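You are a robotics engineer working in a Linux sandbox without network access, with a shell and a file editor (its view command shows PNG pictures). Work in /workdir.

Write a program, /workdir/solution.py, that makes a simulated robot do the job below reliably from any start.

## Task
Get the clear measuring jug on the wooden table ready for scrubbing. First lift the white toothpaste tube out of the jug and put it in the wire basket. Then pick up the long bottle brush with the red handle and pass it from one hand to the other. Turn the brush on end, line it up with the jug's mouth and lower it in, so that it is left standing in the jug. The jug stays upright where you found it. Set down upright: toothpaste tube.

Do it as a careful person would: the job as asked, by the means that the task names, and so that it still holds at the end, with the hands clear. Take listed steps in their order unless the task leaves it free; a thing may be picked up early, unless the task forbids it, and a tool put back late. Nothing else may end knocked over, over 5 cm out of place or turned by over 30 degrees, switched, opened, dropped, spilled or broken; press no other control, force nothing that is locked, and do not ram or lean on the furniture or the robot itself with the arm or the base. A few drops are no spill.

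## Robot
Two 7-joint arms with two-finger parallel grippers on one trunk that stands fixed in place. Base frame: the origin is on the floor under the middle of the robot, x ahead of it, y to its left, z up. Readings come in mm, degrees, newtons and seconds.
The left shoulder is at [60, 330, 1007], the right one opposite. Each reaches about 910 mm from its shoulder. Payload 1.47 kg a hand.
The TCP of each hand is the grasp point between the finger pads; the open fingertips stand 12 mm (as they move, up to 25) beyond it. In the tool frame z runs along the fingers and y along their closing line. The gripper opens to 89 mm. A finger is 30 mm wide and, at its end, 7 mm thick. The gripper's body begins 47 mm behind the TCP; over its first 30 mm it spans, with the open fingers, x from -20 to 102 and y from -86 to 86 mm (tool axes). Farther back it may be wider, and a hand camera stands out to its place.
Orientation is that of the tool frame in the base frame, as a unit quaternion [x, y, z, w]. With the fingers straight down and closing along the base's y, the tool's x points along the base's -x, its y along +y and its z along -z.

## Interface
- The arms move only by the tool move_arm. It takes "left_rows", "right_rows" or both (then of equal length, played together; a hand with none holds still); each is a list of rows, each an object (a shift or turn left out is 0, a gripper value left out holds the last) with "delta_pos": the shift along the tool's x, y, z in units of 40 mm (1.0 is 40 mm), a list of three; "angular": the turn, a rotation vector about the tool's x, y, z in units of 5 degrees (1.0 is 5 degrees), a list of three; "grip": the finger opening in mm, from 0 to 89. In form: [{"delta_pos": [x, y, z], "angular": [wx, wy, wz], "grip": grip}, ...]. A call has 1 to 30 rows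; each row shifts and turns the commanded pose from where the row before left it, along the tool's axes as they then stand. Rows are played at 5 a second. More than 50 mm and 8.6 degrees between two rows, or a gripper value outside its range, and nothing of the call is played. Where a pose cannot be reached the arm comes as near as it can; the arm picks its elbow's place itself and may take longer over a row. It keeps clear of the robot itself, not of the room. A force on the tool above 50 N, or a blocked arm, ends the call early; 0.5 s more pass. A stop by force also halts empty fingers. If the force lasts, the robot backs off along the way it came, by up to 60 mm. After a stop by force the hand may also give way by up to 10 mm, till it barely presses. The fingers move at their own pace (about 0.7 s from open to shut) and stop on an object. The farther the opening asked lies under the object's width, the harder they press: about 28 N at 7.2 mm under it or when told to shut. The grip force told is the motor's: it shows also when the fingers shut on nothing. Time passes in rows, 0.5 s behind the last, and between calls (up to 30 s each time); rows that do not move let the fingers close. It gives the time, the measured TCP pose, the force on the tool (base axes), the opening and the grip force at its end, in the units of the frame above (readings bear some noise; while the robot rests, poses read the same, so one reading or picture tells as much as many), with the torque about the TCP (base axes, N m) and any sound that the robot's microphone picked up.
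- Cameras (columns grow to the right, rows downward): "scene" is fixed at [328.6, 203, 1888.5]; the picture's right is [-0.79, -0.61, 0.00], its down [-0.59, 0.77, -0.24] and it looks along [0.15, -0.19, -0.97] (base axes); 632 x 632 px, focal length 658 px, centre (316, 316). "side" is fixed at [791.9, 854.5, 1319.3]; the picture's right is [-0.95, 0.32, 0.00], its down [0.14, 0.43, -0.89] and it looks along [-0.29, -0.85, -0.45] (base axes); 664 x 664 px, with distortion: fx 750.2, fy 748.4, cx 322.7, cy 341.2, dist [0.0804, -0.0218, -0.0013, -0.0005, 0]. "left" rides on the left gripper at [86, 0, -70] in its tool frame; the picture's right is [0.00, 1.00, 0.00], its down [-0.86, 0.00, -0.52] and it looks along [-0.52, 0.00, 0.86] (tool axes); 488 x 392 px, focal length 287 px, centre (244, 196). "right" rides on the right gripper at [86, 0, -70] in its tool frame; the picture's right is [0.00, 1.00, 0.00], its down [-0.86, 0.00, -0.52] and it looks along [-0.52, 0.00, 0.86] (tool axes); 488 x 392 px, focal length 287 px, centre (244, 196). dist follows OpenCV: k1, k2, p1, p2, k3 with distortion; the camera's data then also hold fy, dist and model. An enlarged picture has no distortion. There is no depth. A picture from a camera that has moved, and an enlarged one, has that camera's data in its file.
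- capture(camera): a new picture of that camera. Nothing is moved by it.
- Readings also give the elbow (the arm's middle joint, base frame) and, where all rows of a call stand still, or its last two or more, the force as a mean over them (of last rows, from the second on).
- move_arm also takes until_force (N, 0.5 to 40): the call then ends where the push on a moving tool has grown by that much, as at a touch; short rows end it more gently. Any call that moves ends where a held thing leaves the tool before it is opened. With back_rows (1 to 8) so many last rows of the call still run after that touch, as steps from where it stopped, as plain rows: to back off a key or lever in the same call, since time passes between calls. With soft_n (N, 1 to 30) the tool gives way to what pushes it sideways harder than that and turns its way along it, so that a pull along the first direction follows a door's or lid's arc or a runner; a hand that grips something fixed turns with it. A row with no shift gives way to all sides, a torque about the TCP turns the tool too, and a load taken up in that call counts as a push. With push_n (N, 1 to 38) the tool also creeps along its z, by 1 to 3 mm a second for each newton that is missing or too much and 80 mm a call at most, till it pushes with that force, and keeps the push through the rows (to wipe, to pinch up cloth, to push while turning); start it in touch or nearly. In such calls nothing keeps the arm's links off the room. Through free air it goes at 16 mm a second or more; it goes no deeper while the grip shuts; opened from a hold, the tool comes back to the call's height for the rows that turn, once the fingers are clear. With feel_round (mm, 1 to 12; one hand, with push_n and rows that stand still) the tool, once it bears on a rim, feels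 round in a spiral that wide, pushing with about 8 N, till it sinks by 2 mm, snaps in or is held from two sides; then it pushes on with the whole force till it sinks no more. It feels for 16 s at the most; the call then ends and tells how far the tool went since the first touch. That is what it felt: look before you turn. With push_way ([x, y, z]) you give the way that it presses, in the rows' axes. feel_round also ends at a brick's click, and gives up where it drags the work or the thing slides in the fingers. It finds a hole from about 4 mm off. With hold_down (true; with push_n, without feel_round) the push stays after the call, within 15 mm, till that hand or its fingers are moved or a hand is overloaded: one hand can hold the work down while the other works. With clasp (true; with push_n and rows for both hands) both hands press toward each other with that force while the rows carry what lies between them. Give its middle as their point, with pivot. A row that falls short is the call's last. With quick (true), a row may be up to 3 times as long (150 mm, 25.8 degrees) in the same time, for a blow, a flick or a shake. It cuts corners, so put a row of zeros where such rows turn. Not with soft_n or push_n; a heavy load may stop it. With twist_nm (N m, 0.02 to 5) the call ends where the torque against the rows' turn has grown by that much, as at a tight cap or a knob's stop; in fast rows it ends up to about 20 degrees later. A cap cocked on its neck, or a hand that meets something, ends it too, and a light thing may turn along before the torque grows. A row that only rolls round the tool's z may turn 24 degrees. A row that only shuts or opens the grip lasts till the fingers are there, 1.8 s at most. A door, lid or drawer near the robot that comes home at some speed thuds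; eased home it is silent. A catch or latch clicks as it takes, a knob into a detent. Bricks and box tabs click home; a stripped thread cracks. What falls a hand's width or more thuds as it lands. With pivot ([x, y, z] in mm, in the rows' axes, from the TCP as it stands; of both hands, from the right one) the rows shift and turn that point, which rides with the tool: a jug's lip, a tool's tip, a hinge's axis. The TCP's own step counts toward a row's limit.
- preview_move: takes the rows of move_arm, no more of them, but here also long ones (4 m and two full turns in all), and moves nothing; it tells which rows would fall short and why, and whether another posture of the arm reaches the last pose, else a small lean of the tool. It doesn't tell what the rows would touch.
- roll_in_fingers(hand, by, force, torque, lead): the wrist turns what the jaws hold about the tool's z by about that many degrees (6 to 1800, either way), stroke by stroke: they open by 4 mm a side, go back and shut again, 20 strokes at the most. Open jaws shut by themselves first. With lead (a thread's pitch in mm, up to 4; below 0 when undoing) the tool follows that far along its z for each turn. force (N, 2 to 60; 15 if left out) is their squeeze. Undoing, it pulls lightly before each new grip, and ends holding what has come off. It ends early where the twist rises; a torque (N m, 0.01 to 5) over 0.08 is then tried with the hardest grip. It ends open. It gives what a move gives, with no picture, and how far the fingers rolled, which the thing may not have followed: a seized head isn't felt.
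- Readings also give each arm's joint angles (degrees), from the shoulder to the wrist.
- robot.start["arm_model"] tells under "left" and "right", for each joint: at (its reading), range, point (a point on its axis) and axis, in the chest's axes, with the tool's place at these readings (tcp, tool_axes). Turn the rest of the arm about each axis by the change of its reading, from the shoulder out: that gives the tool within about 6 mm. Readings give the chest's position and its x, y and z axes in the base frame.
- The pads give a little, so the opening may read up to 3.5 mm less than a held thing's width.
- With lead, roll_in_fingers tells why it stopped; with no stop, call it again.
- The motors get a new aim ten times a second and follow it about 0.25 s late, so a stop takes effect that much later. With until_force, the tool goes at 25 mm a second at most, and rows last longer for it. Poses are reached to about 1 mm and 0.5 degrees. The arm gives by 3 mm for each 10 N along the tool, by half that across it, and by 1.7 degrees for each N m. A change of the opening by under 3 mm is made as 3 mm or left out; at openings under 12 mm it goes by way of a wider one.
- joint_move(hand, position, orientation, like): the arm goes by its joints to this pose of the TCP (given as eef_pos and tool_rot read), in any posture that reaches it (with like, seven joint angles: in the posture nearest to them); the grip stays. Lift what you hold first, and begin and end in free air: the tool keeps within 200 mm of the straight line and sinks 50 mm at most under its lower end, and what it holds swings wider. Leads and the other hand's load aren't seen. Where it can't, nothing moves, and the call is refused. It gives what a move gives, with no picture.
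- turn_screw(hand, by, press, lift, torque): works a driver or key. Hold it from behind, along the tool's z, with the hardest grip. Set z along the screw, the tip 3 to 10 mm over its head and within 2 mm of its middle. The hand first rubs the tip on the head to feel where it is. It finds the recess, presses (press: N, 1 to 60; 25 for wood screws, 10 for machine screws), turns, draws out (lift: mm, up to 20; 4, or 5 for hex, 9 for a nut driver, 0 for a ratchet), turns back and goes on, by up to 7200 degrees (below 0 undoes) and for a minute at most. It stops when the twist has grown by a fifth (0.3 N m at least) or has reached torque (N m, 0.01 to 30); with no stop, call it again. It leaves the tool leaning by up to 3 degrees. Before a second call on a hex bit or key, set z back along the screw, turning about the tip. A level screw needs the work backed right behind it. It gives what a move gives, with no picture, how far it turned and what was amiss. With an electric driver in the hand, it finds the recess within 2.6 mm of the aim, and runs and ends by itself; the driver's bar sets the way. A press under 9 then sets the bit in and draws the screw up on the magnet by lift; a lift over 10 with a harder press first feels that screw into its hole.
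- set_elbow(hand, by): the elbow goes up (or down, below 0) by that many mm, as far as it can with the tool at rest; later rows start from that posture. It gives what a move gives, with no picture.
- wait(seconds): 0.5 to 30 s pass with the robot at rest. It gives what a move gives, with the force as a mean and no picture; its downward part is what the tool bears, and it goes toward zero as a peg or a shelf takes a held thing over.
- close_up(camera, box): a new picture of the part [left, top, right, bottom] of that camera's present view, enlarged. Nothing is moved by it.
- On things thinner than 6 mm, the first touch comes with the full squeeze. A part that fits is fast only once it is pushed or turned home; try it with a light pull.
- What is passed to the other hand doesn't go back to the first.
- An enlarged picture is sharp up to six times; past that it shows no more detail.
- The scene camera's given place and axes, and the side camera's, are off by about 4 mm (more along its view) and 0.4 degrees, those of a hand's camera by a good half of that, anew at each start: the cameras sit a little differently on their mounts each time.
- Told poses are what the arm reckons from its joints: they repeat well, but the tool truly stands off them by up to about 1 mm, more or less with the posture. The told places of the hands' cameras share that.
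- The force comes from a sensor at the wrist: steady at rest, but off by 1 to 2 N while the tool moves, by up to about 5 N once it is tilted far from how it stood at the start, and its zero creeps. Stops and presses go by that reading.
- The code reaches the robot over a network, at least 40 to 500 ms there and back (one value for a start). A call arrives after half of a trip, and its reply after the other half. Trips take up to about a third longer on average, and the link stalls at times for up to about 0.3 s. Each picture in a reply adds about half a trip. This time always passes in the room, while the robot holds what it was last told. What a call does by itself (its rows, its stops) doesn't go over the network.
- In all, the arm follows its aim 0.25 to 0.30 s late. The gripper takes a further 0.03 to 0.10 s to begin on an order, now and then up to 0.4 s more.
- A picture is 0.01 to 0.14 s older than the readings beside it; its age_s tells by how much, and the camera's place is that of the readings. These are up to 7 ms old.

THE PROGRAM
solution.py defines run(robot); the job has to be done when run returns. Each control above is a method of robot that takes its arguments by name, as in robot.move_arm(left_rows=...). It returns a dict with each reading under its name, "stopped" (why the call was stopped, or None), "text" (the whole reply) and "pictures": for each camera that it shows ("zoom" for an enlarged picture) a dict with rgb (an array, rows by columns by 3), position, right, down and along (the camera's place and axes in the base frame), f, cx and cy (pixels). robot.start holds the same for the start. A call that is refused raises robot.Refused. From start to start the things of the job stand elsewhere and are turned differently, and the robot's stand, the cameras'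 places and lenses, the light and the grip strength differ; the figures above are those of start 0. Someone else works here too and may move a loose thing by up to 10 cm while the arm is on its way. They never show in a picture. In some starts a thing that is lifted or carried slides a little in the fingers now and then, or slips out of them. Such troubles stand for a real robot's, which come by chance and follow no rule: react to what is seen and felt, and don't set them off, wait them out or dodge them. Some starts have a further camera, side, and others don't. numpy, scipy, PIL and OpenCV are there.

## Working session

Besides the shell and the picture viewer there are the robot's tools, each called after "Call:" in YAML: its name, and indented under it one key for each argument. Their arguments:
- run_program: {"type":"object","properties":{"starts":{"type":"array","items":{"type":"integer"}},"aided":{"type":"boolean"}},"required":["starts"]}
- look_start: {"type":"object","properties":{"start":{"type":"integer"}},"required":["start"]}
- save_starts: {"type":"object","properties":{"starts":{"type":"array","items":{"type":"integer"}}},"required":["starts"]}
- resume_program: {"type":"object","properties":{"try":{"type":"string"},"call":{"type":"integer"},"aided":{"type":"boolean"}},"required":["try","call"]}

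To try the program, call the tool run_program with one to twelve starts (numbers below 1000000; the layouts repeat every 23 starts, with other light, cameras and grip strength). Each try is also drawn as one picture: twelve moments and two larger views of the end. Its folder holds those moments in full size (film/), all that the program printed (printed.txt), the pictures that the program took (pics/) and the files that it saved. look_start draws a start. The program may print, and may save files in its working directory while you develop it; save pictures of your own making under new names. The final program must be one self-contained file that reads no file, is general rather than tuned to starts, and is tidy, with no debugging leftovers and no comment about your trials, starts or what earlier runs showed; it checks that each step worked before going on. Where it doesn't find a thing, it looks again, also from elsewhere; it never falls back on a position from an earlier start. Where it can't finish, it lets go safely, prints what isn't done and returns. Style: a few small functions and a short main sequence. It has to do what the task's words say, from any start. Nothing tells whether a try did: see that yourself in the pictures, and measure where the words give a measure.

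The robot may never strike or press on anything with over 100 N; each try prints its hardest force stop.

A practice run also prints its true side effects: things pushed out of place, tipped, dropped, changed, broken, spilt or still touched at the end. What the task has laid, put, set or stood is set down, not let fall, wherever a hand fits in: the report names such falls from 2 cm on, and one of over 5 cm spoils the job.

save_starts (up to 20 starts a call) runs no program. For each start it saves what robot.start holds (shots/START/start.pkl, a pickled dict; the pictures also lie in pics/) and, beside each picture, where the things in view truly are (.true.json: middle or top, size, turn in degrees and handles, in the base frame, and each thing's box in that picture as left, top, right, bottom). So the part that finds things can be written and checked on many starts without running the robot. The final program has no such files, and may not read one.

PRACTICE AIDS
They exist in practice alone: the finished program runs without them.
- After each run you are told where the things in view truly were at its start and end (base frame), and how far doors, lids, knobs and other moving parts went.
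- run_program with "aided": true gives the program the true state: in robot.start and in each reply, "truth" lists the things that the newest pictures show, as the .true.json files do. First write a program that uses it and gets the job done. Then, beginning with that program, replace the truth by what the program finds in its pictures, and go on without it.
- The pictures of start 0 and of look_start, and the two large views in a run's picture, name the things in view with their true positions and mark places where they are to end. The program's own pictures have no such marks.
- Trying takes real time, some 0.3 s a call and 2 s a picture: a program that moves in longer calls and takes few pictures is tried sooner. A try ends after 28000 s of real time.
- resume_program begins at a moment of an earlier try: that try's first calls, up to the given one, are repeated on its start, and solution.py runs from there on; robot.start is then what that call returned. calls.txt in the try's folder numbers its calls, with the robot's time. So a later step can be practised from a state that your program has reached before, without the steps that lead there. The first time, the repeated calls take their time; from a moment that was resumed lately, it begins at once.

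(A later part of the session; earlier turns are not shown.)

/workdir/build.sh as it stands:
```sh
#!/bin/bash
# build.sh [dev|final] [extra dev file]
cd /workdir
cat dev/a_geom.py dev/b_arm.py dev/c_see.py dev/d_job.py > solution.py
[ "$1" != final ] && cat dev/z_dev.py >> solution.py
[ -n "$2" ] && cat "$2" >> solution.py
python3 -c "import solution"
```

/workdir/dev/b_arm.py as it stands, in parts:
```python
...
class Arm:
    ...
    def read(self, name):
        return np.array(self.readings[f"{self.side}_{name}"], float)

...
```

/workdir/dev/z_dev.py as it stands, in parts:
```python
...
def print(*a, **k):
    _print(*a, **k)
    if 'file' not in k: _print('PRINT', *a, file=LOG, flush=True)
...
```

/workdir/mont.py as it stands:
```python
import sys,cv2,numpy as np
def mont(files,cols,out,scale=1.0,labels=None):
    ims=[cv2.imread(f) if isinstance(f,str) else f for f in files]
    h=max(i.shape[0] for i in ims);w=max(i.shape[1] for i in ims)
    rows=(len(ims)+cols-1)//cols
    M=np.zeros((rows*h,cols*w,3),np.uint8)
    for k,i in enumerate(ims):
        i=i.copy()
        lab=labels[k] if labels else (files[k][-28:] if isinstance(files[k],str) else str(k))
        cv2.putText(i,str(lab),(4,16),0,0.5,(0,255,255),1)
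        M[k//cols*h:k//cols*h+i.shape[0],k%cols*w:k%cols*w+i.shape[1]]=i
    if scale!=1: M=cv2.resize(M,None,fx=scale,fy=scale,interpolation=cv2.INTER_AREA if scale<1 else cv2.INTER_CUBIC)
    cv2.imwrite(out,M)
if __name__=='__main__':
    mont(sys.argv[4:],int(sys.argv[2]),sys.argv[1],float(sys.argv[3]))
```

```bash
cd /workdir && cat dev/c_see.py dev/z_dev.py dev/x5.py dev/x6.py dev/x2.py; cat t_low3.py sm.sh l2.sh ed.py
```

```text
# ---------------------------------------------------------------- vision
# A thing is modelled as groups of marks. A mark is a point on the thing that should show more of one colour
# measure than one or two points beside it. A point is (x, y, z) in the thing's own axes, z being up when it
# stands, plus two steps at right angles to z: one across the line of sight and one toward the camera.

Marks = namedtuple("Marks", "measure contrast weight inner outers")
Shape = namedtuple("Shape", "name middle radius needed marks")
Search = namedtuple("Search", "guess span axes")  # span: three shifts along and three turns about axes

SIDES = np.array([[-1], [1]])
CAMERA_PLAY = 4
RANDOM = np.random.default_rng(0)


def points(x=0, y=0, z=0, across=0, near=0):
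    return np.stack(np.broadcast_arrays(x, y, z, across, near, 1.0), -1).reshape(-1, 6).astype(np.float32)


def marks(measure, contrast, weight, place, inner, *outers):
    return Marks(measure, contrast, weight, place(inner), [place(d) for d in outers])


def tube_section(z):
    """Half the tube's thickness and half its width at a height."""
    return np.interp(z, (60, 100, 140, 160), (18, 11, 2, 0.5)), np.interp(z, (55, 120, 160), (18, 25, 27.5))


def tube_shape():
    """Origin under the cap, the blue crimp along y."""
    height, crimp = np.linspace(15, 150, 9), np.linspace(-22, 22, 5)
    thick, wide = tube_section(height)
    edge = lambda d: points(y=SIDES * (wide - thick), z=height, across=SIDES * (thick + d))
    body = lambda d: edge(d) if d else points(y=SIDES * (wide - thick) / 3, z=height, across=SIDES * thick / 3)
    top = lambda d: points(y=crimp, z=162.5 + d)
    ring = lambda z: points(z=z, across=np.linspace(-8, 8, 3), near=17)
    return Shape("toothpaste tube", 90, 110, 0.55, [
        marks("pale", 0.4, 1.5, edge, -2, 2), marks("pale", 0.4, 2.5, body, 0, 8),
        marks("pale", 0.4, 0.7, top, -12, 12), marks("blue", 0.3, 1.5, top, 0, -9, 9),
        marks("pale", 0.4, 0.7, ring, 4, -5), marks("blue", 0.1, 0.7, ring, 36, 18, 56)])


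def jug_shape():
    """Origin in the middle of the foot."""
    turn, height = np.radians(np.arange(0, 360, 12)), np.linspace(20, 130, 6)
    rim = lambda d: points((58.5 + d) * np.cos(turn), (58.5 + d) * np.sin(turn), 144)
    wall = lambda d: points(z=height, across=SIDES * (50 + height / 16 + d))
    return Shape("jug", 90, 110, 0.4, [
        marks("pale", 0.1, 1.5, rim, 0, -4, 4), marks("blue", 0.2, 1, rim, -5, 5),
        marks("blue", 0.2, 0.5, wall, -2, 2), marks("blue", 0.2, 1, wall, -9, 9)])


def basket_shape():
    """Origin in the middle of the foot, the long side along x."""
    long, short = 28.2 * np.arange(-4, 5), 28.2 * np.arange(-2.5, 3)

    def walls(heights, out=0, aside=0):
        z = np.reshape(heights, (-1, 1, 1))
        end, side = np.interp(z, (3, 38, 147), (136.5, 140.5, 147)), np.interp(z, (3, 111, 147), (96, 105, 106))
        return np.vstack([points(long + aside, SIDES * (side + out), z), points(SIDES * (end + out), short + aside, z)])

    rim = lambda d: walls(147, d, 7)
    hoops = lambda d: walls((3, 38, 75, 111), d, 7)
    ribs = lambda d: walls((20, 92, 130), 0, d)
    floor = lambda d: np.vstack([points(long + d, 57 * SIDES, 3), points(70 * SIDES, short + d, 3)])
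    return Shape("basket", 90, 230, 0.25, [
        marks("wire", 0.07, 1.5, rim, 0, -8, 8), marks("wire", 0.07, 1.5, hoops, 0, -6, 6),
        marks("wire", 0.07, 1, ribs, 0, -7, 7), marks("wire", 0.07, 1, floor, 0, -7, 7),
        marks("mesh", 0.03, 1, rim, -22, 22)])


def brush_shape():
    """Origin in the middle of the handle, the bristles below it."""
    grip, ends = np.linspace(-50, 45, 7), np.array([-1, 1])
    handle = lambda d: points(z=grip, across=SIDES * (np.interp(grip, (-56, -30, 0), (7, 10, 11)) + d))
    end = lambda d: points(z=ends * (55.5 + d), across=3 * SIDES)
    stem = lambda d: points(z=np.linspace(-140, -65, 6), across=d)
    head = lambda d: points(z=np.linspace(-260, -160, 8), across=SIDES * (26 + d))
    return Shape("brush", -100, 190, 0.5, [
        marks("red", 0.3, 1, handle, -2, 2), marks("red", 0.3, 2, handle, -7, 8),
        marks("red", 0.3, 0.5, end, -3, 3), marks("red", 0.3, 0.5, end, -14, 14),
        marks("line", 0.2, 1, stem, 0, -7, 7), marks("busy", 0.1, 2, head, -12, 12)])


TUBE, JUG, BASKET, BRUSH = tube_shape(), jug_shape(), basket_shape(), brush_shape()


def gripped(shape, station):
    """The shape without the marks that fingers hide at that height."""
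    groups = [(group, np.abs(group.inner[:, 2] - station) > 28) for group in shape.marks]
    return shape._replace(marks=[group._replace(inner=group.inner[free], outers=[o[free] for o in group.outers])
                                 for group, free in groups if free.any()])


def measures(picture, pixel):
    """Log-colour images, whose differences depend on neither exposure nor colour cast. pixel: px per mm."""
    blur = lambda image, mm: cv2.GaussianBlur(image, (0, 0), max(0.6, mm * pixel))
    r, g, b = cv2.split(np.log(blur(picture["rgb"].astype(np.float32), 0.5) + 10))
    size = 2 * int(5 * pixel) + 3
    wire = cv2.morphologyEx(2 * b - r, cv2.MORPH_TOPHAT, np.ones((size, size), np.uint8))
    detail = np.abs(g - np.log(cv2.medianBlur(picture["rgb"], size)[..., 1] + np.float32(10)))
    return {"pale": b, "blue": b - r, "red": r - g + 0.4 * (b - g),
            "line": blur(detail, 1), "busy": blur(np.minimum(detail, 0.4), 4),
            "wire": blur(wire, 1.5), "mesh": blur(np.minimum(wire, 0.5), 9)}


def lens(picture):
    """Matrix that takes an offset from the camera to pixel coordinates."""
    K = np.array([[picture["f"], 0, picture["cx"] - 0.5], [0, picture["f"], picture["cy"] - 0.5], [0, 0, 1]])
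    return K @ np.array([picture["right"], picture["down"], picture["along"]])


def agreement(shape, picture, images, p, R):
    """How well the picture bears out each of many poses: about 0 for chance, 1 at best."""
    (x, y, z), sight = R.transpose(2, 0, 1), p - picture["position"]
    across = unit(np.cross(z, sight))
    y = np.where(np.sum(y * across, 1, keepdims=True) < 0, -y, y)
    view = (lens(picture) @ np.dstack([x, y, z, across, np.cross(z, across), sight])).astype(np.float32)

    def sample(measure, places):
        u, v, depth = (view[:, i] @ places.T for i in range(3))
        depth = np.maximum(depth, 1)
        return cv2.remap(images[measure], u / depth, v / depth, cv2.INTER_LINEAR, borderValue=np.nan)

    total = 0
    for group in shape.marks:
        excess = sample(group.measure, group.inner) - np.max([sample(group.measure, o) for o in group.outers], 0)
        evidence = np.nan_to_num(np.tanh(excess / group.contrast))
        total += group.weight * np.maximum(evidence, -0.25 if len(group.outers) == 2 else -1).mean(1)
    return total / sum(group.weight for group in shape.marks)


def fit(shape, pictures, search):
    """The pose within the search that agrees best with the pictures, and that agreement."""
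    guess, span, axes = search.guess, np.array(search.span, float), search.axes
    ranges = [max(np.linalg.norm(along(guess, shape.middle) - picture["position"]), 80) for picture in pictures]
    views = [(picture, measures(picture, picture["f"] / far)) for picture, far in zip(pictures, ranges)]
    count = int(np.clip(np.prod(1 + span / (3, 3, 3, 8, 8, 8)), 3000, 400000))
    span = np.r_[span, np.full(3, CAMERA_PLAY * (len(pictures) - 1))]  # two cameras are never quite agreed

    def poses(trials, share=0):
        turns = Rotation.from_euler("xyz", trials[:, 3:6], degrees=True).as_matrix()
        return guess.p + trials[:, :3] @ axes.T + share * trials[:, 6:], axes @ turns @ (axes.T @ guess.R)

    def rate(trials):
        return np.concatenate([
            np.mean([agreement(shape, *view, *poses(part, share)) for view, share in zip(views, (1, -1))], 0)
            for part in np.array_split(trials, len(trials) // 5000 + 1)])

    trials = RANDOM.uniform(-span, span, (count, 9))
    scores = rate(trials)
    for keep, spread in zip((150, 90, 50, 25, 12, 6, 3, 2, 1), (12, 9, 6, 4, 3, 2, 1.5, 1, 0.5)):
        parents = trials[np.argsort(-scores)[:keep]]
        steps = RANDOM.normal(size=(keep, 6000 // (keep + 8), 9)) * np.minimum(spread, span / 2)
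        steps *= RANDOM.uniform(0.1, 1, steps.shape)
        steps[:, 0] = 0
        children = np.clip(parents[:, None] + steps, -span, span)
        rated = rate(children.reshape(-1, 9)).reshape(keep, -1)
        trials, scores = children[np.arange(keep), rated.argmax(1)], rated.max(1)
    p, R = poses(trials)
    return Pose(p[0], R[0]), scores[0]


def enlarged(robot, camera, picture, centre, radius):
    """A close-up of a ball round centre, or the picture as it is where that would gain little."""
    u, v, depth = lens(picture) @ (centre - picture["position"])
    height, width = picture["rgb"].shape[:2]
    half = max(radius * picture["f"] / max(depth, 1), 50)
    if depth < 1 or not (0 < u / depth < width and 0 < v / depth < height) or 2.4 * half > height:
        return picture
    left, top = np.clip(u / depth - half, 0, width - 2 * half), np.clip(v / depth - half, 0, height - 2 * half)
    box = [int(edge) for edge in (left, top, left + 2 * half, top + 2 * half)]
    return robot.close_up(camera=camera, box=box)["pictures"]["zoom"]


def spot(robot, shape, cameras, searches):
    """The best pose for a thing in new pictures, and its agreement with them. The likeliest search is first."""
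    pictures = [robot.capture(camera=camera)["pictures"][camera] for camera in cameras]
    best, leeway = -1, [shape.radius / 6] * 2 + [10] * 4
    for search in searches:
        pose, score = fit(shape, pictures, search) if best < 0.85 else (None, best)
        if score > best + 0.05:
            best, closer = score, Search(pose, np.minimum(search.span, leeway), search.axes)
    middle = along(closer.guess, shape.middle)
    return fit(shape, [enlarged(robot, *view, middle, shape.radius) for view in zip(cameras, pictures)], closer)


# ================================================================ DEV HOOKS
import pickle, sys, time, traceback
np.set_printoptions(precision=1, suppress=True, linewidth=250)
LOG = open('log.txt', 'w')
def log(*a): print(*a, file=LOG, flush=True)
TRUTH, RECORDS, FRESH, SHOTS, CELL = {}, [], set(), [], []
class Spy:
    def __init__(s, robot): s.r = robot; s.start = robot.start; s.Refused = robot.Refused; s.note(robot.start); s.t = 0
    def note(s, r):
        for t in r.get('truth') or []: TRUTH[t['name']] = t; FRESH.add(t['name'])
    def __getattr__(s, name):
        def f(**a):
            try: r = getattr(s.r, name)(**a)
            except s.Refused as e:
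                log('REFUSED', name, a.get('hand'), np.array(a.get('position', 0)), e); raise
            s.t = r.get('time_s', s.t)
            if name in ('capture', 'close_up'):
                s.note(r); SHOTS.append((name, a['camera'], list(r['pictures'].values())[0]))
            return r
        return f
_call = Arm.call
def call(self, control, **args):
    q0 = self.read('joint angles')
    try: return _call(self, control, **args)
    finally:
        r = self.readings; z = self.pose().R[:, 2]
        log(control[:4], self.side[0].upper(), 't%.0f' % r['time_s'], self.read('eef_pos').round().astype(int), 'y%.0f p%.0f' % (np.degrees(np.arctan2(z[1], z[0])), -np.degrees(np.arcsin(np.clip(z[2], -1, 1)))), 'F', self.read('ft_force'), 'op', self.read('opening'), self.read('finger_force'), 'q', self.read('joint angles').round().astype(int), 'out%.0f' % max(self.forward(q0 + s * (self.read('joint angles') - q0))[1] for s in (0.25, 0.5, 0.75, 1)), (r['stopped'] or '')[:80],
            [l[:140] for l in r.get('text', '').split('\n') if ': [' not in l and not l.startswith(('time_s', 'left_', 'right_', 'stopped', 'stops so far', 'hardest press'))] or '')
Arm.call = call
def true_pose(name):
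    """pose, comparison point (own z), tilt, key"""
    Rz = lambda a: frame(UP, heading(a))
    if name == TUBE.name: t = TRUTH[name]; return Pose(at(t['centre'], t['centre'][2] - 82.5), Rz(t['yaw'] + 90)), 82.5, t['tilt'], name
    if name == JUG.name: t = TRUTH['measuring jug']; return Pose(at(np.array(t['centre']) - 15 * heading(t['yaw']), 750), np.eye(3)), 0, t['tilt'], 'measuring jug'
    if name == BASKET.name: t = TRUTH['basket']; return Pose(at(t['top'], 750), Rz(t['yaw'])), 0, 0, 'basket'
    b = TRUTH['bottle brush']; h = np.array(b['handles'][0]); P = Pose(h, frame(h - np.array(b['centre']), np.array([0.3, 0.5, 0.8])))
    return P, 0, tilt(P), 'bottle brush'
_spot, _fit, SCORES = spot, fit, []
def fit(*a):
    r = _fit(*a); SCORES.append(r); return r
def spot(robot, shape, cameras, searches):
    SHOTS.clear(); SCORES.clear(); FRESH.clear()
    for c in EXTRA.get(shape.name, ()):
        if c not in cameras: robot.capture(camera=c)
    est, score = _spot(robot, shape, cameras, searches)
    pose = est if score >= shape.needed else None
    msg = 'SPOT#%d %s %s t%.0f %s %s p %s tilt %.0f' % (len(RECORDS), shape.name[-5:], '+'.join(cameras), robot.t, '/'.join('%.2f' % s[1] for s in SCORES), 'ok' if pose else 'NONE', est.p.round().astype(int), tilt(est))
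    true = None
    try: true, s, tl, key = true_pose(shape.name)
    except KeyError: pass
    if true:
        err = along(est, s) - along(true, s)
        ang = np.degrees(np.arccos(np.clip(est.R[:, 2] @ true.R[:, 2] if shape.name == 'brush' else abs(est.R[:, 0] @ true.R[:, 0]), -1, 1))) * (shape.name != 'jug') * (tl < 8 or shape.name == 'brush')
        msg += ' (true %.0f) err %s %.0fdeg%s' % (tl, err.round().astype(int), ang, '' if key in FRESH else ' (stale)')
        if pose and key in FRESH and (np.linalg.norm(err) > (25 if 'scene' in cameras or shape is BASKET else 12) or ang > 15 or abs(tl - tilt(est)) > 12): msg += ' WRONG'
    log(msg)
    RECORDS.append(dict(shape=shape.name, cameras=list(cameras), searches=[(tuple(q.guess), q.span, q.axes) for q in searches], est=tuple(est), score=score, t=robot.t, ok=bool(pose),
                        true=true and tuple(true), fresh=bool(true) and key in FRESH, truth=dict(TRUTH),
                        shots=[(n, c, {k: (cv2.imencode('.png', v)[1] if k == 'rgb' else v) for k, v in p.items()}) for n, c, p in SHOTS]))
    return est, score
_choose = choose
def choose(cell, arm, options):
    t = time.time(); o = _choose(cell, arm, options)
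    c, r = hand(o.pose, o.opening); room = np.min(cell.clearance(c) - r)
    log('CHOSE cost %.0f room %.0f' % (o.cost, room), o.pose.p.round(), 'z', 100 * o.pose.R[:, 2], 'x', 100 * o.pose.R[:, 0], '%.1fs' % (time.time() - t)); return o
_print = print
def print(*a, **k):
    _print(*a, **k)
    if 'file' not in k: _print('PRINT', *a, file=LOG, flush=True)
EXTRA = {}
_run = run
def run(robot):
    try: _run(Spy(robot))
    except Exception: print('CRASH', traceback.format_exc()[-700:])
    pickle.dump(RECORDS, open('records.pkl', 'wb'))

def run(robot):
    s = robot.start
    for k in ("time_s", "left_eef_pos", "left_tool_rot", "left_joint angles", "left_opening", "stopped"):
        _print(k, s.get(k))
    _print([l for l in s.get("text", "").split("\n") if ": [" not in l])
    for i in range(3):
        r = robot.capture(camera="scene")
        _print([(t["centre"], t["yaw"], t["tilt"]) for t in r.get("truth", []) if t["name"] == "bottle brush"])

import os
_fetch = fetch_tube
DONE = []
def fetch_tube(cell):
    if DONE: return _fetch(cell)
    arm = cell.left; rng = np.random.default_rng(int.from_bytes(os.urandom(4), 'little'))
    _fetch(cell); DONE.append(1)
    cell.right.load = cell.right.load._replace(origin=None); let_go(cell, cell.right)
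    tube = find_tube(cell); cell.right.park()
    cell.seen[TUBE.name] = Pose(at(tube.p, FLOOR), frame(UP, tube.R[:, 0]))
    lift_tube(cell, arm, UPRIGHT_TUBE); arm.load = arm.load._replace(origin=None)
    jug = cell.seen[JUG.name].p; stand = rng.random() < 0.25
    for _ in range(3000):
        place = np.array([rng.uniform(jug[0] - 230, jug[0] + 10), rng.uniform(100, 480), TABLE + 30]); yaw = rng.uniform(0, 360)
        pose = arm.holding(UP, heading(rng.uniform(-40, 20)), 0, at(place, TABLE)) if stand else arm.holding(heading(yaw), -UP, 90, place)
        if gap(place, cell.right.shoulder) > 770 and room_on_table(cell, TUBE, absolute(pose, arm.load.held)) > 40 and pose.R[2, 2] < -0.4 and room_for(cell, Pose(pose.p + 15 * UP, pose.R), UP, 72) > 10 and arm.posture(*pose) is not None and arm.posture(at(pose.p, 1085), pose.R) is not None: break
    else: raise Trouble('no test place')
    arm.swing(at(pose.p, 1085), pose.R)
    arm.go(pose.p + 50 * UP, pose.R); arm.set_down(TABLE + 12); cell.seen[TUBE.name] = arm.carried(); arm.withdraw(); arm.park()
    print('LAID', place.round(), 'standing' if stand else round(yaw))
    return _fetch(cell)
def move_brush(cell): pass

import os
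_set = set_tube_in_basket
DONE = []
def set_tube_in_basket(cell):
    if DONE: return _set(cell)
    DONE.append(1)
    arm = cell.right; rng = np.random.default_rng(int.from_bytes(os.urandom(4), 'little'))
    kind = rng.choice(KINDS)
    p, R = choose(cell, arm, basket_places(arm, cell.seen[BASKET.name])).pose
    p = at(p, 1092); p0, R0 = arm.pose()
    s = {'basket': 1, 'way': rng.uniform(0.15, 0.9), 'jug': rng.uniform(0.02, 0.12)}[kind]
    Rs = R0 @ Rotation.from_rotvec(s * Rotation.from_matrix(R0.T @ R).as_rotvec()).as_matrix()
    Rs = Rotation.from_rotvec(np.radians(rng.normal(0, 3, 3))).as_matrix() @ Rs
    arm.swing(p0 + s * (p - p0), Rs)
    if kind == 'basket': arm.go(arm.pose().p - rng.uniform(0, 130) * UP)
    print('DROP', kind, '%.2f' % s, arm.pose().p.round())
    arm.grip(89)
    cell.seen[TUBE.name] = arm.carried(); arm.load = None
    raise Trouble('test drop')
KINDS = ['basket', 'basket', 'way', 'way', 'jug']
def move_brush(cell): pass
import sys,time
import solution as S
from solution import *
from fake import Fake
from util import truth
from multiprocessing import Pool
np.set_printoptions(precision=0,suppress=True,linewidth=200)
def setq(arm,q):
    P=arm.forward(q)[0]; r=arm.readings
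    r[arm.side+'_joint angles']=q; r[arm.side+'_eef_pos']=P.p; r[arm.side+'_tool_rot']=Rotation.from_matrix(P.R).as_quat()
def one(a):
    s,k=a; rg=np.random.default_rng(s*100+k)
    T=truth(s); cell=Cell(Fake(s)); L,R=cell.left,cell.right
    t=T['measuring jug']; cell.seen[JUG.name]=Pose(at(np.array(t['centre'])-15*heading(t['yaw']),750),LEVEL)
    t=T['basket']; cell.seen[BASKET.name]=Pose(at(t['top'],750),frame(UP,heading(t['yaw'])))
    b=T['bottle brush']; h=np.array(b['handles'][0]); d=h-np.array(b['centre']); yaw=np.degrees(np.arctan2(d[1],d[0]))
    while True:
        dy=rg.uniform(-30,30) if k else 0; sh=rg.uniform(-80,80,3)*(k>0)
        br=Pose(at(h+sh,TABLE+12),frame(UP,heading(yaw+180+dy))@aim(180,4.5))
        if not k or (cell.outside(spine(BRUSH,br)).min()>30 and along(br,STEM)[0]>cell.seen[JUG.name].p[0]-300): break
    setq(R,R.posture(*PARKED['right'])); setq(L,L.posture(*VIEWS['left'][0]))
    o=choose(cell,L,grips(br,BRUSH_HOLDS['left']+MAKESHIFT,lambda s:0))
    if o.cost>=200: return a,'makeshift'
    L.load=Load(BRUSH,relative(o.pose,br),0,None)
    setq(L,L.posture(at(o.pose.p,LOW),o.pose.R))
    t0=time.time()
    try: m=meeting(cell)
    except Trouble as e: return a,str(e)
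    B=absolute(m,L.load.held); legs=[]; L.swing=lambda p,R: legs.append(p); carry_brush(cell,L,m)
    g=receiving(B); qa=R.read('joint angles'); q=q0=R.posture(*backed(g,110)); d3=999
    for w in np.linspace(qa,q0,30):
        c,r=hand(R.forward(w)[0],55); d3=min(d3,(cell.clearance(c)-r).min(),(c[:,2]-r).min()-TABLE)
    def drift(q,P):
        for _ in range(4):
            f=lambda q:np.r_[R.forward(q)[0].p-P.p,250*Rotation.from_matrix(R.forward(q)[0].R@P.R.T).as_rotvec()]
            e=f(q); J=np.array([(f(q+0.01*d)-e)/0.01 for d in np.eye(7)]).T; q=q-np.linalg.pinv(J)@e
        return q
    for d in np.linspace(110,0,12): q=drift(q,backed(g,d))
    q1=q
    for z in np.linspace(g.p[2],HIGH,12): q=drift(q,Pose(at(g.p,z),g.R))
    return a,'%s'%('HIGH' if legs[0][2]>RIM else 'low%d'%len(legs)),(along(B,STEM)-cell.seen[JUG.name].p)[:2],'%.0f'%np.degrees(np.arctan2(B.R[1,2],B.R[0,2])),'room %.0f %.0f'%(d3,room_for(cell,g,-g.R[:,2],55)),'Lq4 %.0f'%L.posture(*m)[3],q0,q1,q[[3,4]]
if __name__=='__main__':
    K=int(sys.argv[1])
    with Pool(2) as p: res=p.map(one,[(s,k) for k in range(K) for s in range(23)])
    for r in res:
        if r[0][1]==0: print(*r)
    import collections; print(collections.Counter(r[1] for r in res))
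#!/bin/bash
# sm.sh run-prefix : what is out of the ordinary in each try
for d in runs/$1*; do echo "== $d $(grep -oE ' t[0-9]+ ' $d/log.txt | tail -1)"; grep -E "WRONG|PRINT|REFUSED|CRASH|leant|out of reach|passed its limit|thud|sound|left the tool|NONE|out1[6-9][0-9]|out2[0-9][0-9]" $d/log.txt | grep -v "^SPOT#1  tube right" | sed -E "s/ F \[[^]]*\]//; s/  +/ /g; s/\[ /[/g" | cut -c1-${2:-190}; done
#!/bin/bash
./lg.sh $1 ${2:-140} | grep -vE "jug left|asket right|\[5(19|20|21) -2(49|50|51) 12|\[5(59|60|61) -(199|200|201) 11|^wait" | sed -E 's/stopped in row [0-9]+ \(right hand\): the force.*/TOUCH/; s/ out-?[0-9]+//; s/ F\[[^]]*\]//'
class Ed:
    def __init__(s,f): s.f='/workdir/dev/'+f; s.s=open(s.f).read()
    def sub(s,a,b):
        assert s.s.count(a)==1,(s.s.count(a),a)
        s.s=s.s.replace(a,b); s.save(); return s
    def between(s,a,b,new):
        i=s.s.index(a); j=s.s.index(b,i+1); s.s=s.s[:i]+new+s.s[j:]; s.save(); return s
    def save(s): open(s.f,'w').write(s.s)
```

```bash
cd /workdir && ./build.sh final && cmp solution.py old/solution_048.py; ls runs | tail -30; ls runs/049_start266 runs/049_start266/film; cat runs/049_start266/printed.txt; cat runs/049_start269/printed.txt
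```

```text
047_start12
047_start13
047_start16
047_start3
047_start4
048_start248
048_start249
048_start250
048_start251
048_start252
048_start253
048_start254
048_start255
048_start256
048_start257
048_start258
048_start259
049_start260
049_start261
049_start262
049_start263
049_start264
049_start265
049_start266
049_start267
049_start268
049_start269
049_start270
050_start269
051_start269
runs/049_start266:
calls.txt
film
film.png
pics
printed.txt
solution.py

runs/049_start266/film:
00_0s.png
01_38s.png
02_75s.png
03_111s.png
04_159s.png
05_219s.png
06_278s.png
07_385s.png
08_531s.png
09_659s.png
10_770s.png
11_861s.png
move_tube: the toothpaste tube slipped out of the right hand
move_tube: the toothpaste tube slipped out of the right hand
move_tube: the toothpaste tube slipped out of the right hand
move_tube: the toothpaste tube slipped out of the right hand
move_tube: the toothpaste tube slipped out of the right hand
move_tube: the toothpaste tube slipped out of the right hand
move_tube: the right hand finds no room to take or put the thing as it is
move_tube: the right hand finds no room to take or put the thing as it is
move_tube: the right hand finds no room to take or put the thing as it is
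move_tube: the right hand finds no room to take or put the thing as it is
move_tube: the right hand finds no room to take or put the thing as it is
move_tube: the right hand finds no room to take or put the thing as it is
move_tube: the right hand finds no room to take or put the thing as it is
move_tube: the right hand finds no room to take or put the thing as it is
move_tube: the right hand finds no room to take or put the thing as it is
move_tube: the right hand finds no room to take or put the thing as it is
move_tube: the right hand finds no room to take or put the thing as it is
move_tube: the right hand finds no room to take or put the thing as it is
move_tube: the right hand finds no room to take or put the thing as it is
move_tube: the right hand finds no room to take or put the thing as it is
Not done: the tube is not standing in the basket, and the brush is not in the jug.
move_brush: the brush slipped out of the left hand
move_brush: the brush was not found
move_brush: the brush was not found
move_brush: the brush was not found
move_brush: the brush was not found
move_brush: the brush was not found
move_brush: the brush was not found
move_brush: the brush was not found
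move_brush: the brush was not found
move_brush: the brush was not found
move_brush: the brush was not found
move_brush: the brush was not found
move_brush: the brush was not found
move_brush: the brush was not found
move_brush: the brush was not found
move_brush: the brush was not found
move_brush: the brush was not found
move_brush: the brush was not found
move_brush: the brush was not found
move_brush: the brush was not found
Not done: the brush is not standing in the jug.
```

View /workdir/runs/049_start266/film.png

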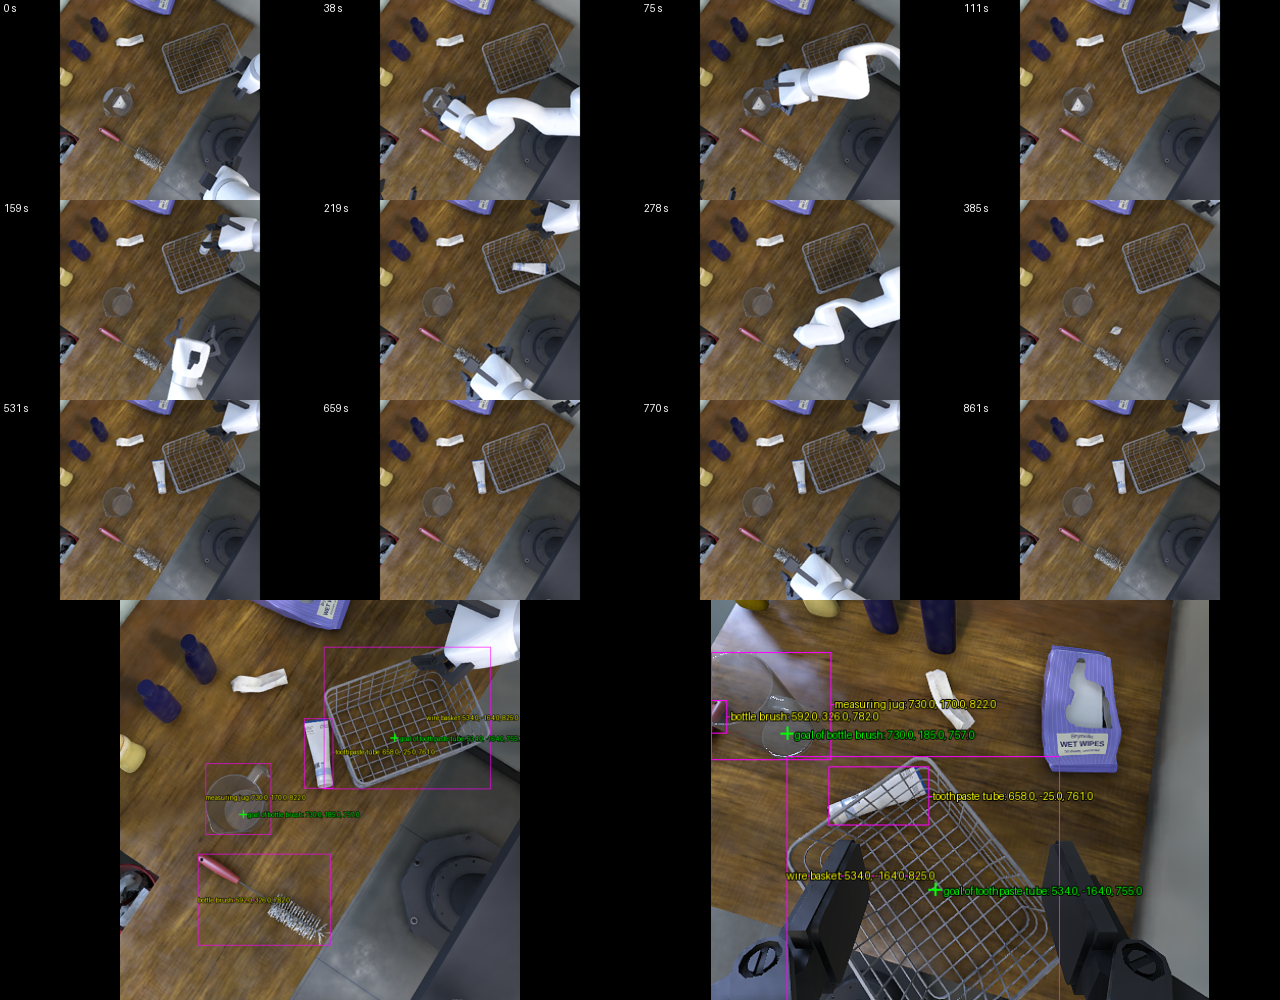

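View /workdir/runs/049_start269/film.png

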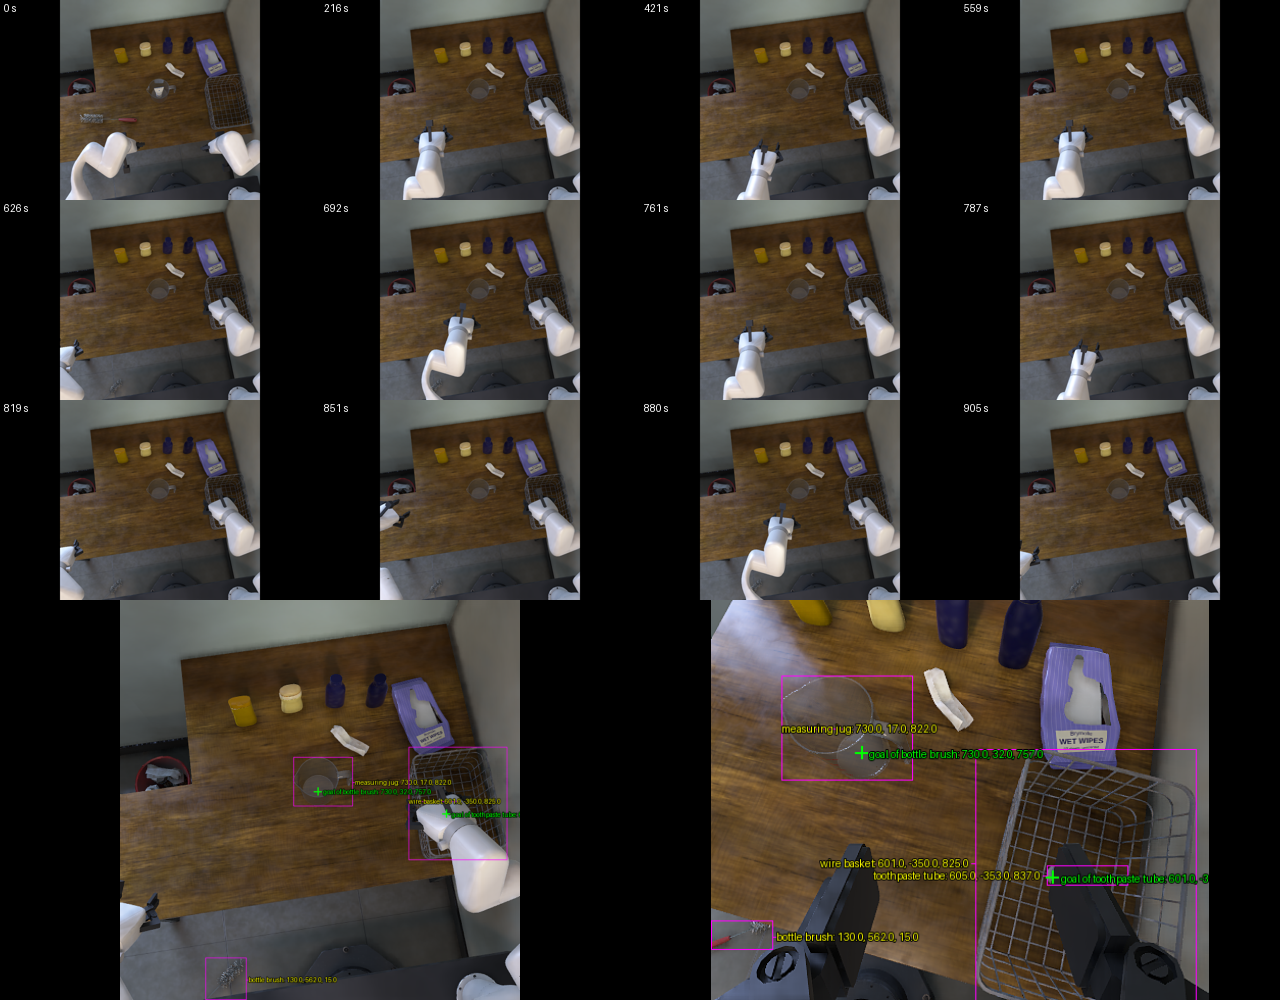

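```bash
cd /workdir && awk '{print substr($0,1,150)}' runs/049_start266/calls.txt | grep -vE "capture|close_up" | head -150
```

```text
1 3.9 s joint_move
6 10.4 s joint_move
7 14.5 s joint_move
10 21.1 s joint_move
11 22.4 s move_arm
12 25.5 s joint_move
17 35.0 s joint_move
20 38.0 s move_arm
23 42.2 s move_arm
24 44.4 s move_arm
25 46.8 s move_arm
26 48.2 s move_arm
27 51.0 s joint_move
28 53.9 s joint_move
29 56.0 s joint_move
34 63.2 s joint_move
35 65.1 s joint_move
38 71.7 s joint_move
39 74.9 s joint_move
44 84.1 s joint_move
47 87.2 s move_arm
50 91.6 s move_arm
51 93.1 s move_arm
52 94.9 s move_arm
53 96.3 s move_arm
54 99.2 s joint_move
55 102.2 s joint_move
56 104.4 s joint_move
61 111.3 s joint_move
62 113.3 s joint_move
65 120.3 s joint_move
66 123.6 s joint_move
71 132.9 s joint_move
74 136.0 s move_arm
77 140.1 s move_arm
78 142.3 s move_arm
79 145.2 s move_arm
82 150.0 s joint_move
83 152.5 s joint_move
89 158.7 s wait
90 164.0 s move_arm
91 165.3 s move_arm
92 167.3 s joint_move
93 170.1 s joint_move
94 172.4 s joint_move
99 179.2 s joint_move
100 181.1 s joint_move
103 186.8 s joint_move
104 189.7 s joint_move
109 194.9 s joint_move
110 196.2 s move_arm
113 199.7 s move_arm
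116 204.2 s move_arm
117 206.0 s move_arm
118 207.7 s move_arm
119 209.3 s move_arm
120 212.2 s move_arm
121 214.5 s joint_move
122 217.2 s joint_move
123 219.5 s joint_move
128 226.4 s joint_move
129 228.4 s joint_move
132 234.9 s joint_move
133 236.2 s move_arm
134 239.1 s joint_move
139 247.8 s joint_move
140 249.1 s move_arm
143 252.6 s move_arm
145 257.2 s move_arm
146 259.3 s move_arm
147 262.2 s move_arm
148 263.3 s move_arm
149 267.1 s joint_move
150 269.5 s joint_move
151 271.8 s move_arm
152 273.1 s wait
153 277.9 s move_arm
154 279.2 s wait
155 280.5 s move_arm
156 284.6 s move_arm
157 287.9 s joint_move
158 289.8 s joint_move
159 292.2 s joint_move
164 299.1 s joint_move
165 301.1 s move_arm
168 304.9 s move_arm
170 308.8 s move_arm
171 310.8 s move_arm
172 313.9 s move_arm
173 315.0 s move_arm
174 319.8 s joint_move
175 321.8 s move_arm
176 323.2 s wait
177 324.5 s move_arm
178 325.8 s wait
179 327.1 s move_arm
180 328.5 s wait
181 329.8 s move_arm
182 331.2 s wait
183 332.4 s move_arm
184 333.8 s wait
185 335.3 s move_arm
186 338.2 s move_arm
187 341.1 s joint_move
188 342.9 s joint_move
189 344.9 s move_arm
190 346.6 s joint_move
195 356.8 s joint_move
198 359.6 s move_arm
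201 363.9 s move_arm
202 365.3 s move_arm
203 367.1 s move_arm
204 368.6 s move_arm
205 371.6 s joint_move
206 374.0 s joint_move
207 376.1 s joint_move
212 382.8 s joint_move
213 384.7 s joint_move
216 391.3 s joint_move
217 393.6 s joint_move
222 402.9 s joint_move
223 405.9 s joint_move
226 408.7 s move_arm
229 413.1 s move_arm
230 414.7 s move_arm
231 417.9 s move_arm
234 420.9 s joint_move
235 422.2 s joint_move
236 423.8 s joint_move
237 425.3 s move_arm
238 428.3 s joint_move
239 430.7 s joint_move
244 437.5 s joint_move
245 439.4 s joint_move
248 446.7 s joint_move
249 449.0 s joint_move
254 457.7 s joint_move
255 459.9 s joint_move
256 462.0 s joint_move
261 468.7 s joint_move
262 471.4 s joint_move
265 478.9 s joint_move
266 481.4 s joint_move
271 487.4 s joint_move
272 489.9 s joint_move
273 492.0 s joint_move
278 498.7 s joint_move
279 500.6 s joint_move
282 508.1 s joint_move
283 510.8 s joint_move
```

```bash
cd /workdir && for d in runs/03[1-8]* runs/04[3-7]*; do [ -f $d/log.txt ] || continue; if grep -q "PRINT move_brush: the brush slipped" $d/log.txt; then echo "== $d"; python3 - $d/log.txt <<'E'
import sys,re
L=open(sys.argv[1]).read().split('\n')
for i,l in enumerate(L):
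    if l.startswith('PRINT move_brush: the brush slipped'):
        mv=[x for x in L[:i] if re.match(r'(move|join|wait) '+('L' if 'left' in l else 'R'),x)][-2:]
        for m in mv: print('   ',re.sub(r' F .*? op',' op',m)[:62])
        nx=[x for x in L[i:] if x.startswith('SPOT') and 'brush' in x and ' ok ' in x][:1]
        print('   ->',[re.sub(r'.* ok p','',x)[:40] for x in nx])
E
fi; done 2>&1 | head -150
```

```text
== runs/032_start111
    move L t86 [500 177 990] y76 p86 op 3.2 22.0 q [ 18  -1   3 11
    join L t89 [ 564  166 1032] y-160 p70 op 0.0 19.9 q [ 13  26  
   -> []
== runs/032_start14
    move L t145 [609 248 779] y82 p86 op 3.1 24.7 q [ 11  31  -1 1
    move L t146 [609 248 861] y81 p86 op 0.0 22.5 q [ 11  23  -1 1
   -> [' [618 157 762] tilt 94 (true 96) err [ 3']
== runs/033_start111
    move L t90 [503 188 990] y80 p85 op 3.2 22.4 q [ 18  -1   2 11
    join L t93 [ 554  170 1023] y-166 p75 op 0.0 19.9 q [ 15  20  
   -> []
== runs/033_start112
    move L t604 [609 329 779] y80 p85 op 3.2 25.0 q [  3  30  -1 1
    move L t606 [610 330 910] y77 p85 op 0.0 23.1 q [  3  18  -2 1
   -> [' [593 250 762] tilt 94 (true 99) err [-1']
    move L t629 [621 321 780] y70 p85 op 3.2 25.0 q [  4  31  -2 1
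    move L t632 [622 322 963] y71 p86 op 0.0 21.5 q [ 4 17 -2 96 -
   -> [' [606 238 762] tilt 94 (true 98) err [-2']
    move L t657 [630 322 990] y80 p86 op 2.9 25.0 q [ 4 18 -2 90 -
    join L t660 [624 292 994] y128 p86 op 0.0 22.5 q [ 7 20 -2 86 
   -> [' [565 248 762] tilt 94 (true 97) err [ 0']
== runs/033_start16
    move L t95 [616 330 780] y79 p86 op 3.2 21.9 q [  3  30  -2 10
    move L t96 [616 329 857] y77 p86 op 0.0 19.0 q [  3  23  -2 10
   -> [' [612 241 762] tilt 94 (true 98) err [ 1']
== runs/033_start21
    move L t92 [595 371 780] y-132 p86 op 3.2 23.9 q [ -8  30   2 
    move L t94 [595 371 870] y-132 p86 op 0.0 20.4 q [ -7  21   2 
   -> [' [654 433 762] tilt 94 (true 100) err [-']
    move L t119 [586 386 780] y-143 p85 op 3.2 24.2 q [ -6  29  -1
    move L t121 [585 386 871] y-144 p86 op 0.0 20.6 q [ -6  20  -1
   -> [' [636 479 762] tilt 94 (true 91) err [-1']
== runs/037_start111
    move L t87 [500 175 780] y78 p85 op 3.2 22.0 q [ 19  18   2 12
    move L t88 [500 175 853] y80 p86 op 0.0 20.1 q [ 18   9   2 12
   -> [' [486  98 762] tilt 94 (true 100) err [ ']
    move L t113 [511 184 780] y70 p86 op 3.2 22.1 q [ 17  19   2 1
    move L t115 [510 184 854] y70 p86 op 0.0 19.4 q [ 16   9   3 1
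   -> [' [491  99 762] tilt 94 (true 100) err [ ']
== runs/037_start7
    move L t101 [573 250 855] y-99 p86 op 3.2 25.8 q [  6  17   1 
    join L t105 [592 369 864] y152 p89 op 0.0 22.5 q [ -5  19   1 
   -> [' [677 326 762] tilt 94 (true 100) err [ ']
== runs/038_start112
    move L t90 [610 330 779] y74 p86 op 3.2 25.0 q [  2  30  -1 11
    move L t91 [611 331 855] y74 p86 op 0.0 22.3 q [  2  22  -1 10
   -> [' [596 245 762] tilt 94 (true 100) err [-']
    move L t137 [559 296 780] y82 p85 op 3.2 25.3 q [  5  22   0 1
    move L t139 [559 297 854] y80 p85 op 0.0 22.2 q [  5  14   0 1
   -> [' [544 209 762] tilt 94 (true 100) err [ ']
== runs/038_start15
    move L t112 [680 240 780] y-14 p85 op 3.2 25.3 q [ 7 40  1 93 
    move L t113 [680 239 856] y-16 p86 op 0.0 22.7 q [ 7 33  1 90 
   -> [' [596 257 762] tilt 94 (true 100) err [ ']
    move L t138 [670 218 854] y-26 p85 op 3.2 25.0 q [  8  32   2 
    join L t141 [634 294 862] y-6 p88 op 0.0 20.8 q [  3  25   0 1
   -> [' [569 223 762] tilt 94 (true 98) err [ 2']
== runs/038_start16
    move L t101 [614 319 855] y78 p86 op 3.2 22.1 q [  6  23  -3 1
    join L t103 [624 267 854] y179 p71 op 0.0 18.6 q [ 6 41  0 75 
   -> [' [547 207 762] tilt 94 (true 93) err [ 2']
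== runs/038_start204
    move L t877 [612 356 854] y78 p85 op 3.2 25.2 q [  1  22  -2 1
    join L t880 [630 301 849] y175 p76 op 0.0 22.2 q [  3  38   0 
   -> [' [555 228 762] tilt 94 (true 93) err [ 1']
== runs/038_start22
    move L t117 [630 322 780] y-23 p85 op 3.2 24.8 q [ -1  31   1 
    move L t119 [630 322 855] y-26 p86 op 0.0 22.8 q [ -1  23   1 
   -> [' [557 349 762] tilt 94 (true 100) err [ ']
    move L t146 [617 300 780] y-38 p86 op 3.2 25.0 q [  1  29   2 
    move L t147 [617 300 855] y-38 p86 op 0.0 21.7 q [  1  22   2 
   -> [' [533 329 762] tilt 94 (true 96) err [  ']
```

```bash
cd /workdir && for d in runs/039* runs/041* runs/042* runs/048* runs/049*; do n=$(grep -c "slipped" $d/printed.txt); [ $n -gt 0 ] && echo "$d: $(grep slipped $d/printed.txt | sed -E 's/.*the (toothpaste )?(tube|brush) slipped out of the (left|right) hand/\2-\3/' | tr '\n' ' ') $(tail -1 $d/printed.txt | cut -c1-8)"; done; ls runs/049_start269/pics | head -80
```

```text
runs/039_start212: tube-right brush-right  Not done
runs/039_start218: tube-right tube-right tube-right tube-right tube-right  Done.
runs/039_start219: tube-right brush-left  Done.
runs/039_start220: brush-left brush-left brush-left brush-left brush-left brush-left brush-left  Not done
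runs/039_start221: brush-left  Done.
runs/041_start224: tube-right brush-left  Done.
runs/041_start226: tube-right  Done.
runs/041_start229: brush-left brush-left  Done.
runs/041_start233: tube-right  Done.
runs/041_start234: tube-right tube-right tube-right  Done.
runs/041_start243: tube-right brush-left  Done.
runs/042_start235: tube-right  Done.
runs/042_start238: tube-right  Not done
runs/042_start239: brush-left  Done.
runs/042_start241: brush-right  Done.
runs/048_start248: tube-right brush-left  Done.
runs/048_start253: brush-left  Done.
runs/048_start254: tube-right brush-left  Done.
runs/048_start256: tube-right tube-right  Done.
runs/048_start258: tube-right tube-right tube-right tube-right tube-right tube-right brush-left  Done.
runs/048_start259: tube-right tube-right  Done.
runs/049_start263: tube-right  Done.
runs/049_start266: tube-right tube-right tube-right tube-right tube-right tube-right  Not done
runs/049_start268: brush-left brush-left  Done.
runs/049_start269: brush-left  Not done
000_left.json
000_left.png
000_right.json
000_right.png
000_scene.json
000_scene.png
000_side.json
000_side.png
002_left.json
002_left.png
003_zoom.json
003_zoom.png
004_left.json
004_left.png
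006_zoom.json
006_zoom.png
010_right.json
010_right.png
011_zoom.json
011_zoom.png
016_left.json
016_left.png
017_right.json
017_right.png
018_zoom.json
018_zoom.png
020_zoom.json
020_zoom.png
022_right.json
022_right.png
023_zoom.json
023_zoom.png
026_right.json
026_right.png
027_zoom.json
027_zoom.png
032_left.json
032_left.png
033_zoom.json
033_zoom.png
040_left.json
040_left.png
041_right.json
041_right.png
042_zoom.json
042_zoom.png
043_left.json
043_left.png
044_zoom.json
044_zoom.png
056_left.json
056_left.png
057_right.json
057_right.png
058_zoom.json
058_zoom.png
059_zoom.json
059_zoom.png
065_left.json
065_left.png
066_zoom.json
066_zoom.png
067_left.json
067_left.png
068_zoom.json
068_zoom.png
072_left.json
072_left.png
075_left.json
075_left.png
086_left.json
086_left.png
088_zoom.json
088_zoom.png
089_left.json
089_left.png
090_zoom.json
090_zoom.png
091_scene.json
091_scene.png
```

```bash
cd /workdir && sed -n 44,80p runs/049_start269/calls.txt | tr '\n' ';'; P=runs/049_start269/pics; python3 mont.py v/m1.png 3 0.8 $P/043_left.png $P/065_left.png $P/067_left.png $P/072_left.png $P/075_left.png $P/091_scene.png
```

```text
44 78.8 s capture;45 79.1 s capture;46 83.4 s close_up;47 83.8 s close_up;48 88.2 s joint_move;49 90.0 s joint_move;50 93.1 s joint_move;51 93.3 s capture;52 94.0 s close_up;53 94.5 s capture;54 96.7 s close_up;55 99.9 s joint_move;56 101.2 s move_arm;57 101.5 s capture;58 104.1 s move_arm;59 104.4 s capture;60 107.6 s move_arm;61 109.1 s move_arm;62 110.9 s move_arm;63 113.1 s joint_move;64 114.5 s move_arm;65 117.5 s move_arm;66 121.6 s joint_move;67 123.6 s joint_move;68 123.9 s capture;69 124.6 s close_up;70 125.1 s capture;71 127.4 s close_up;72 127.9 s capture;73 130.1 s close_up;74 132.0 s joint_move;75 132.2 s capture;76 134.4 s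 close_up;77 134.9 s capture;78 137.1 s close_up;79 141.5 s joint_move;80 141.7 s capture;
```

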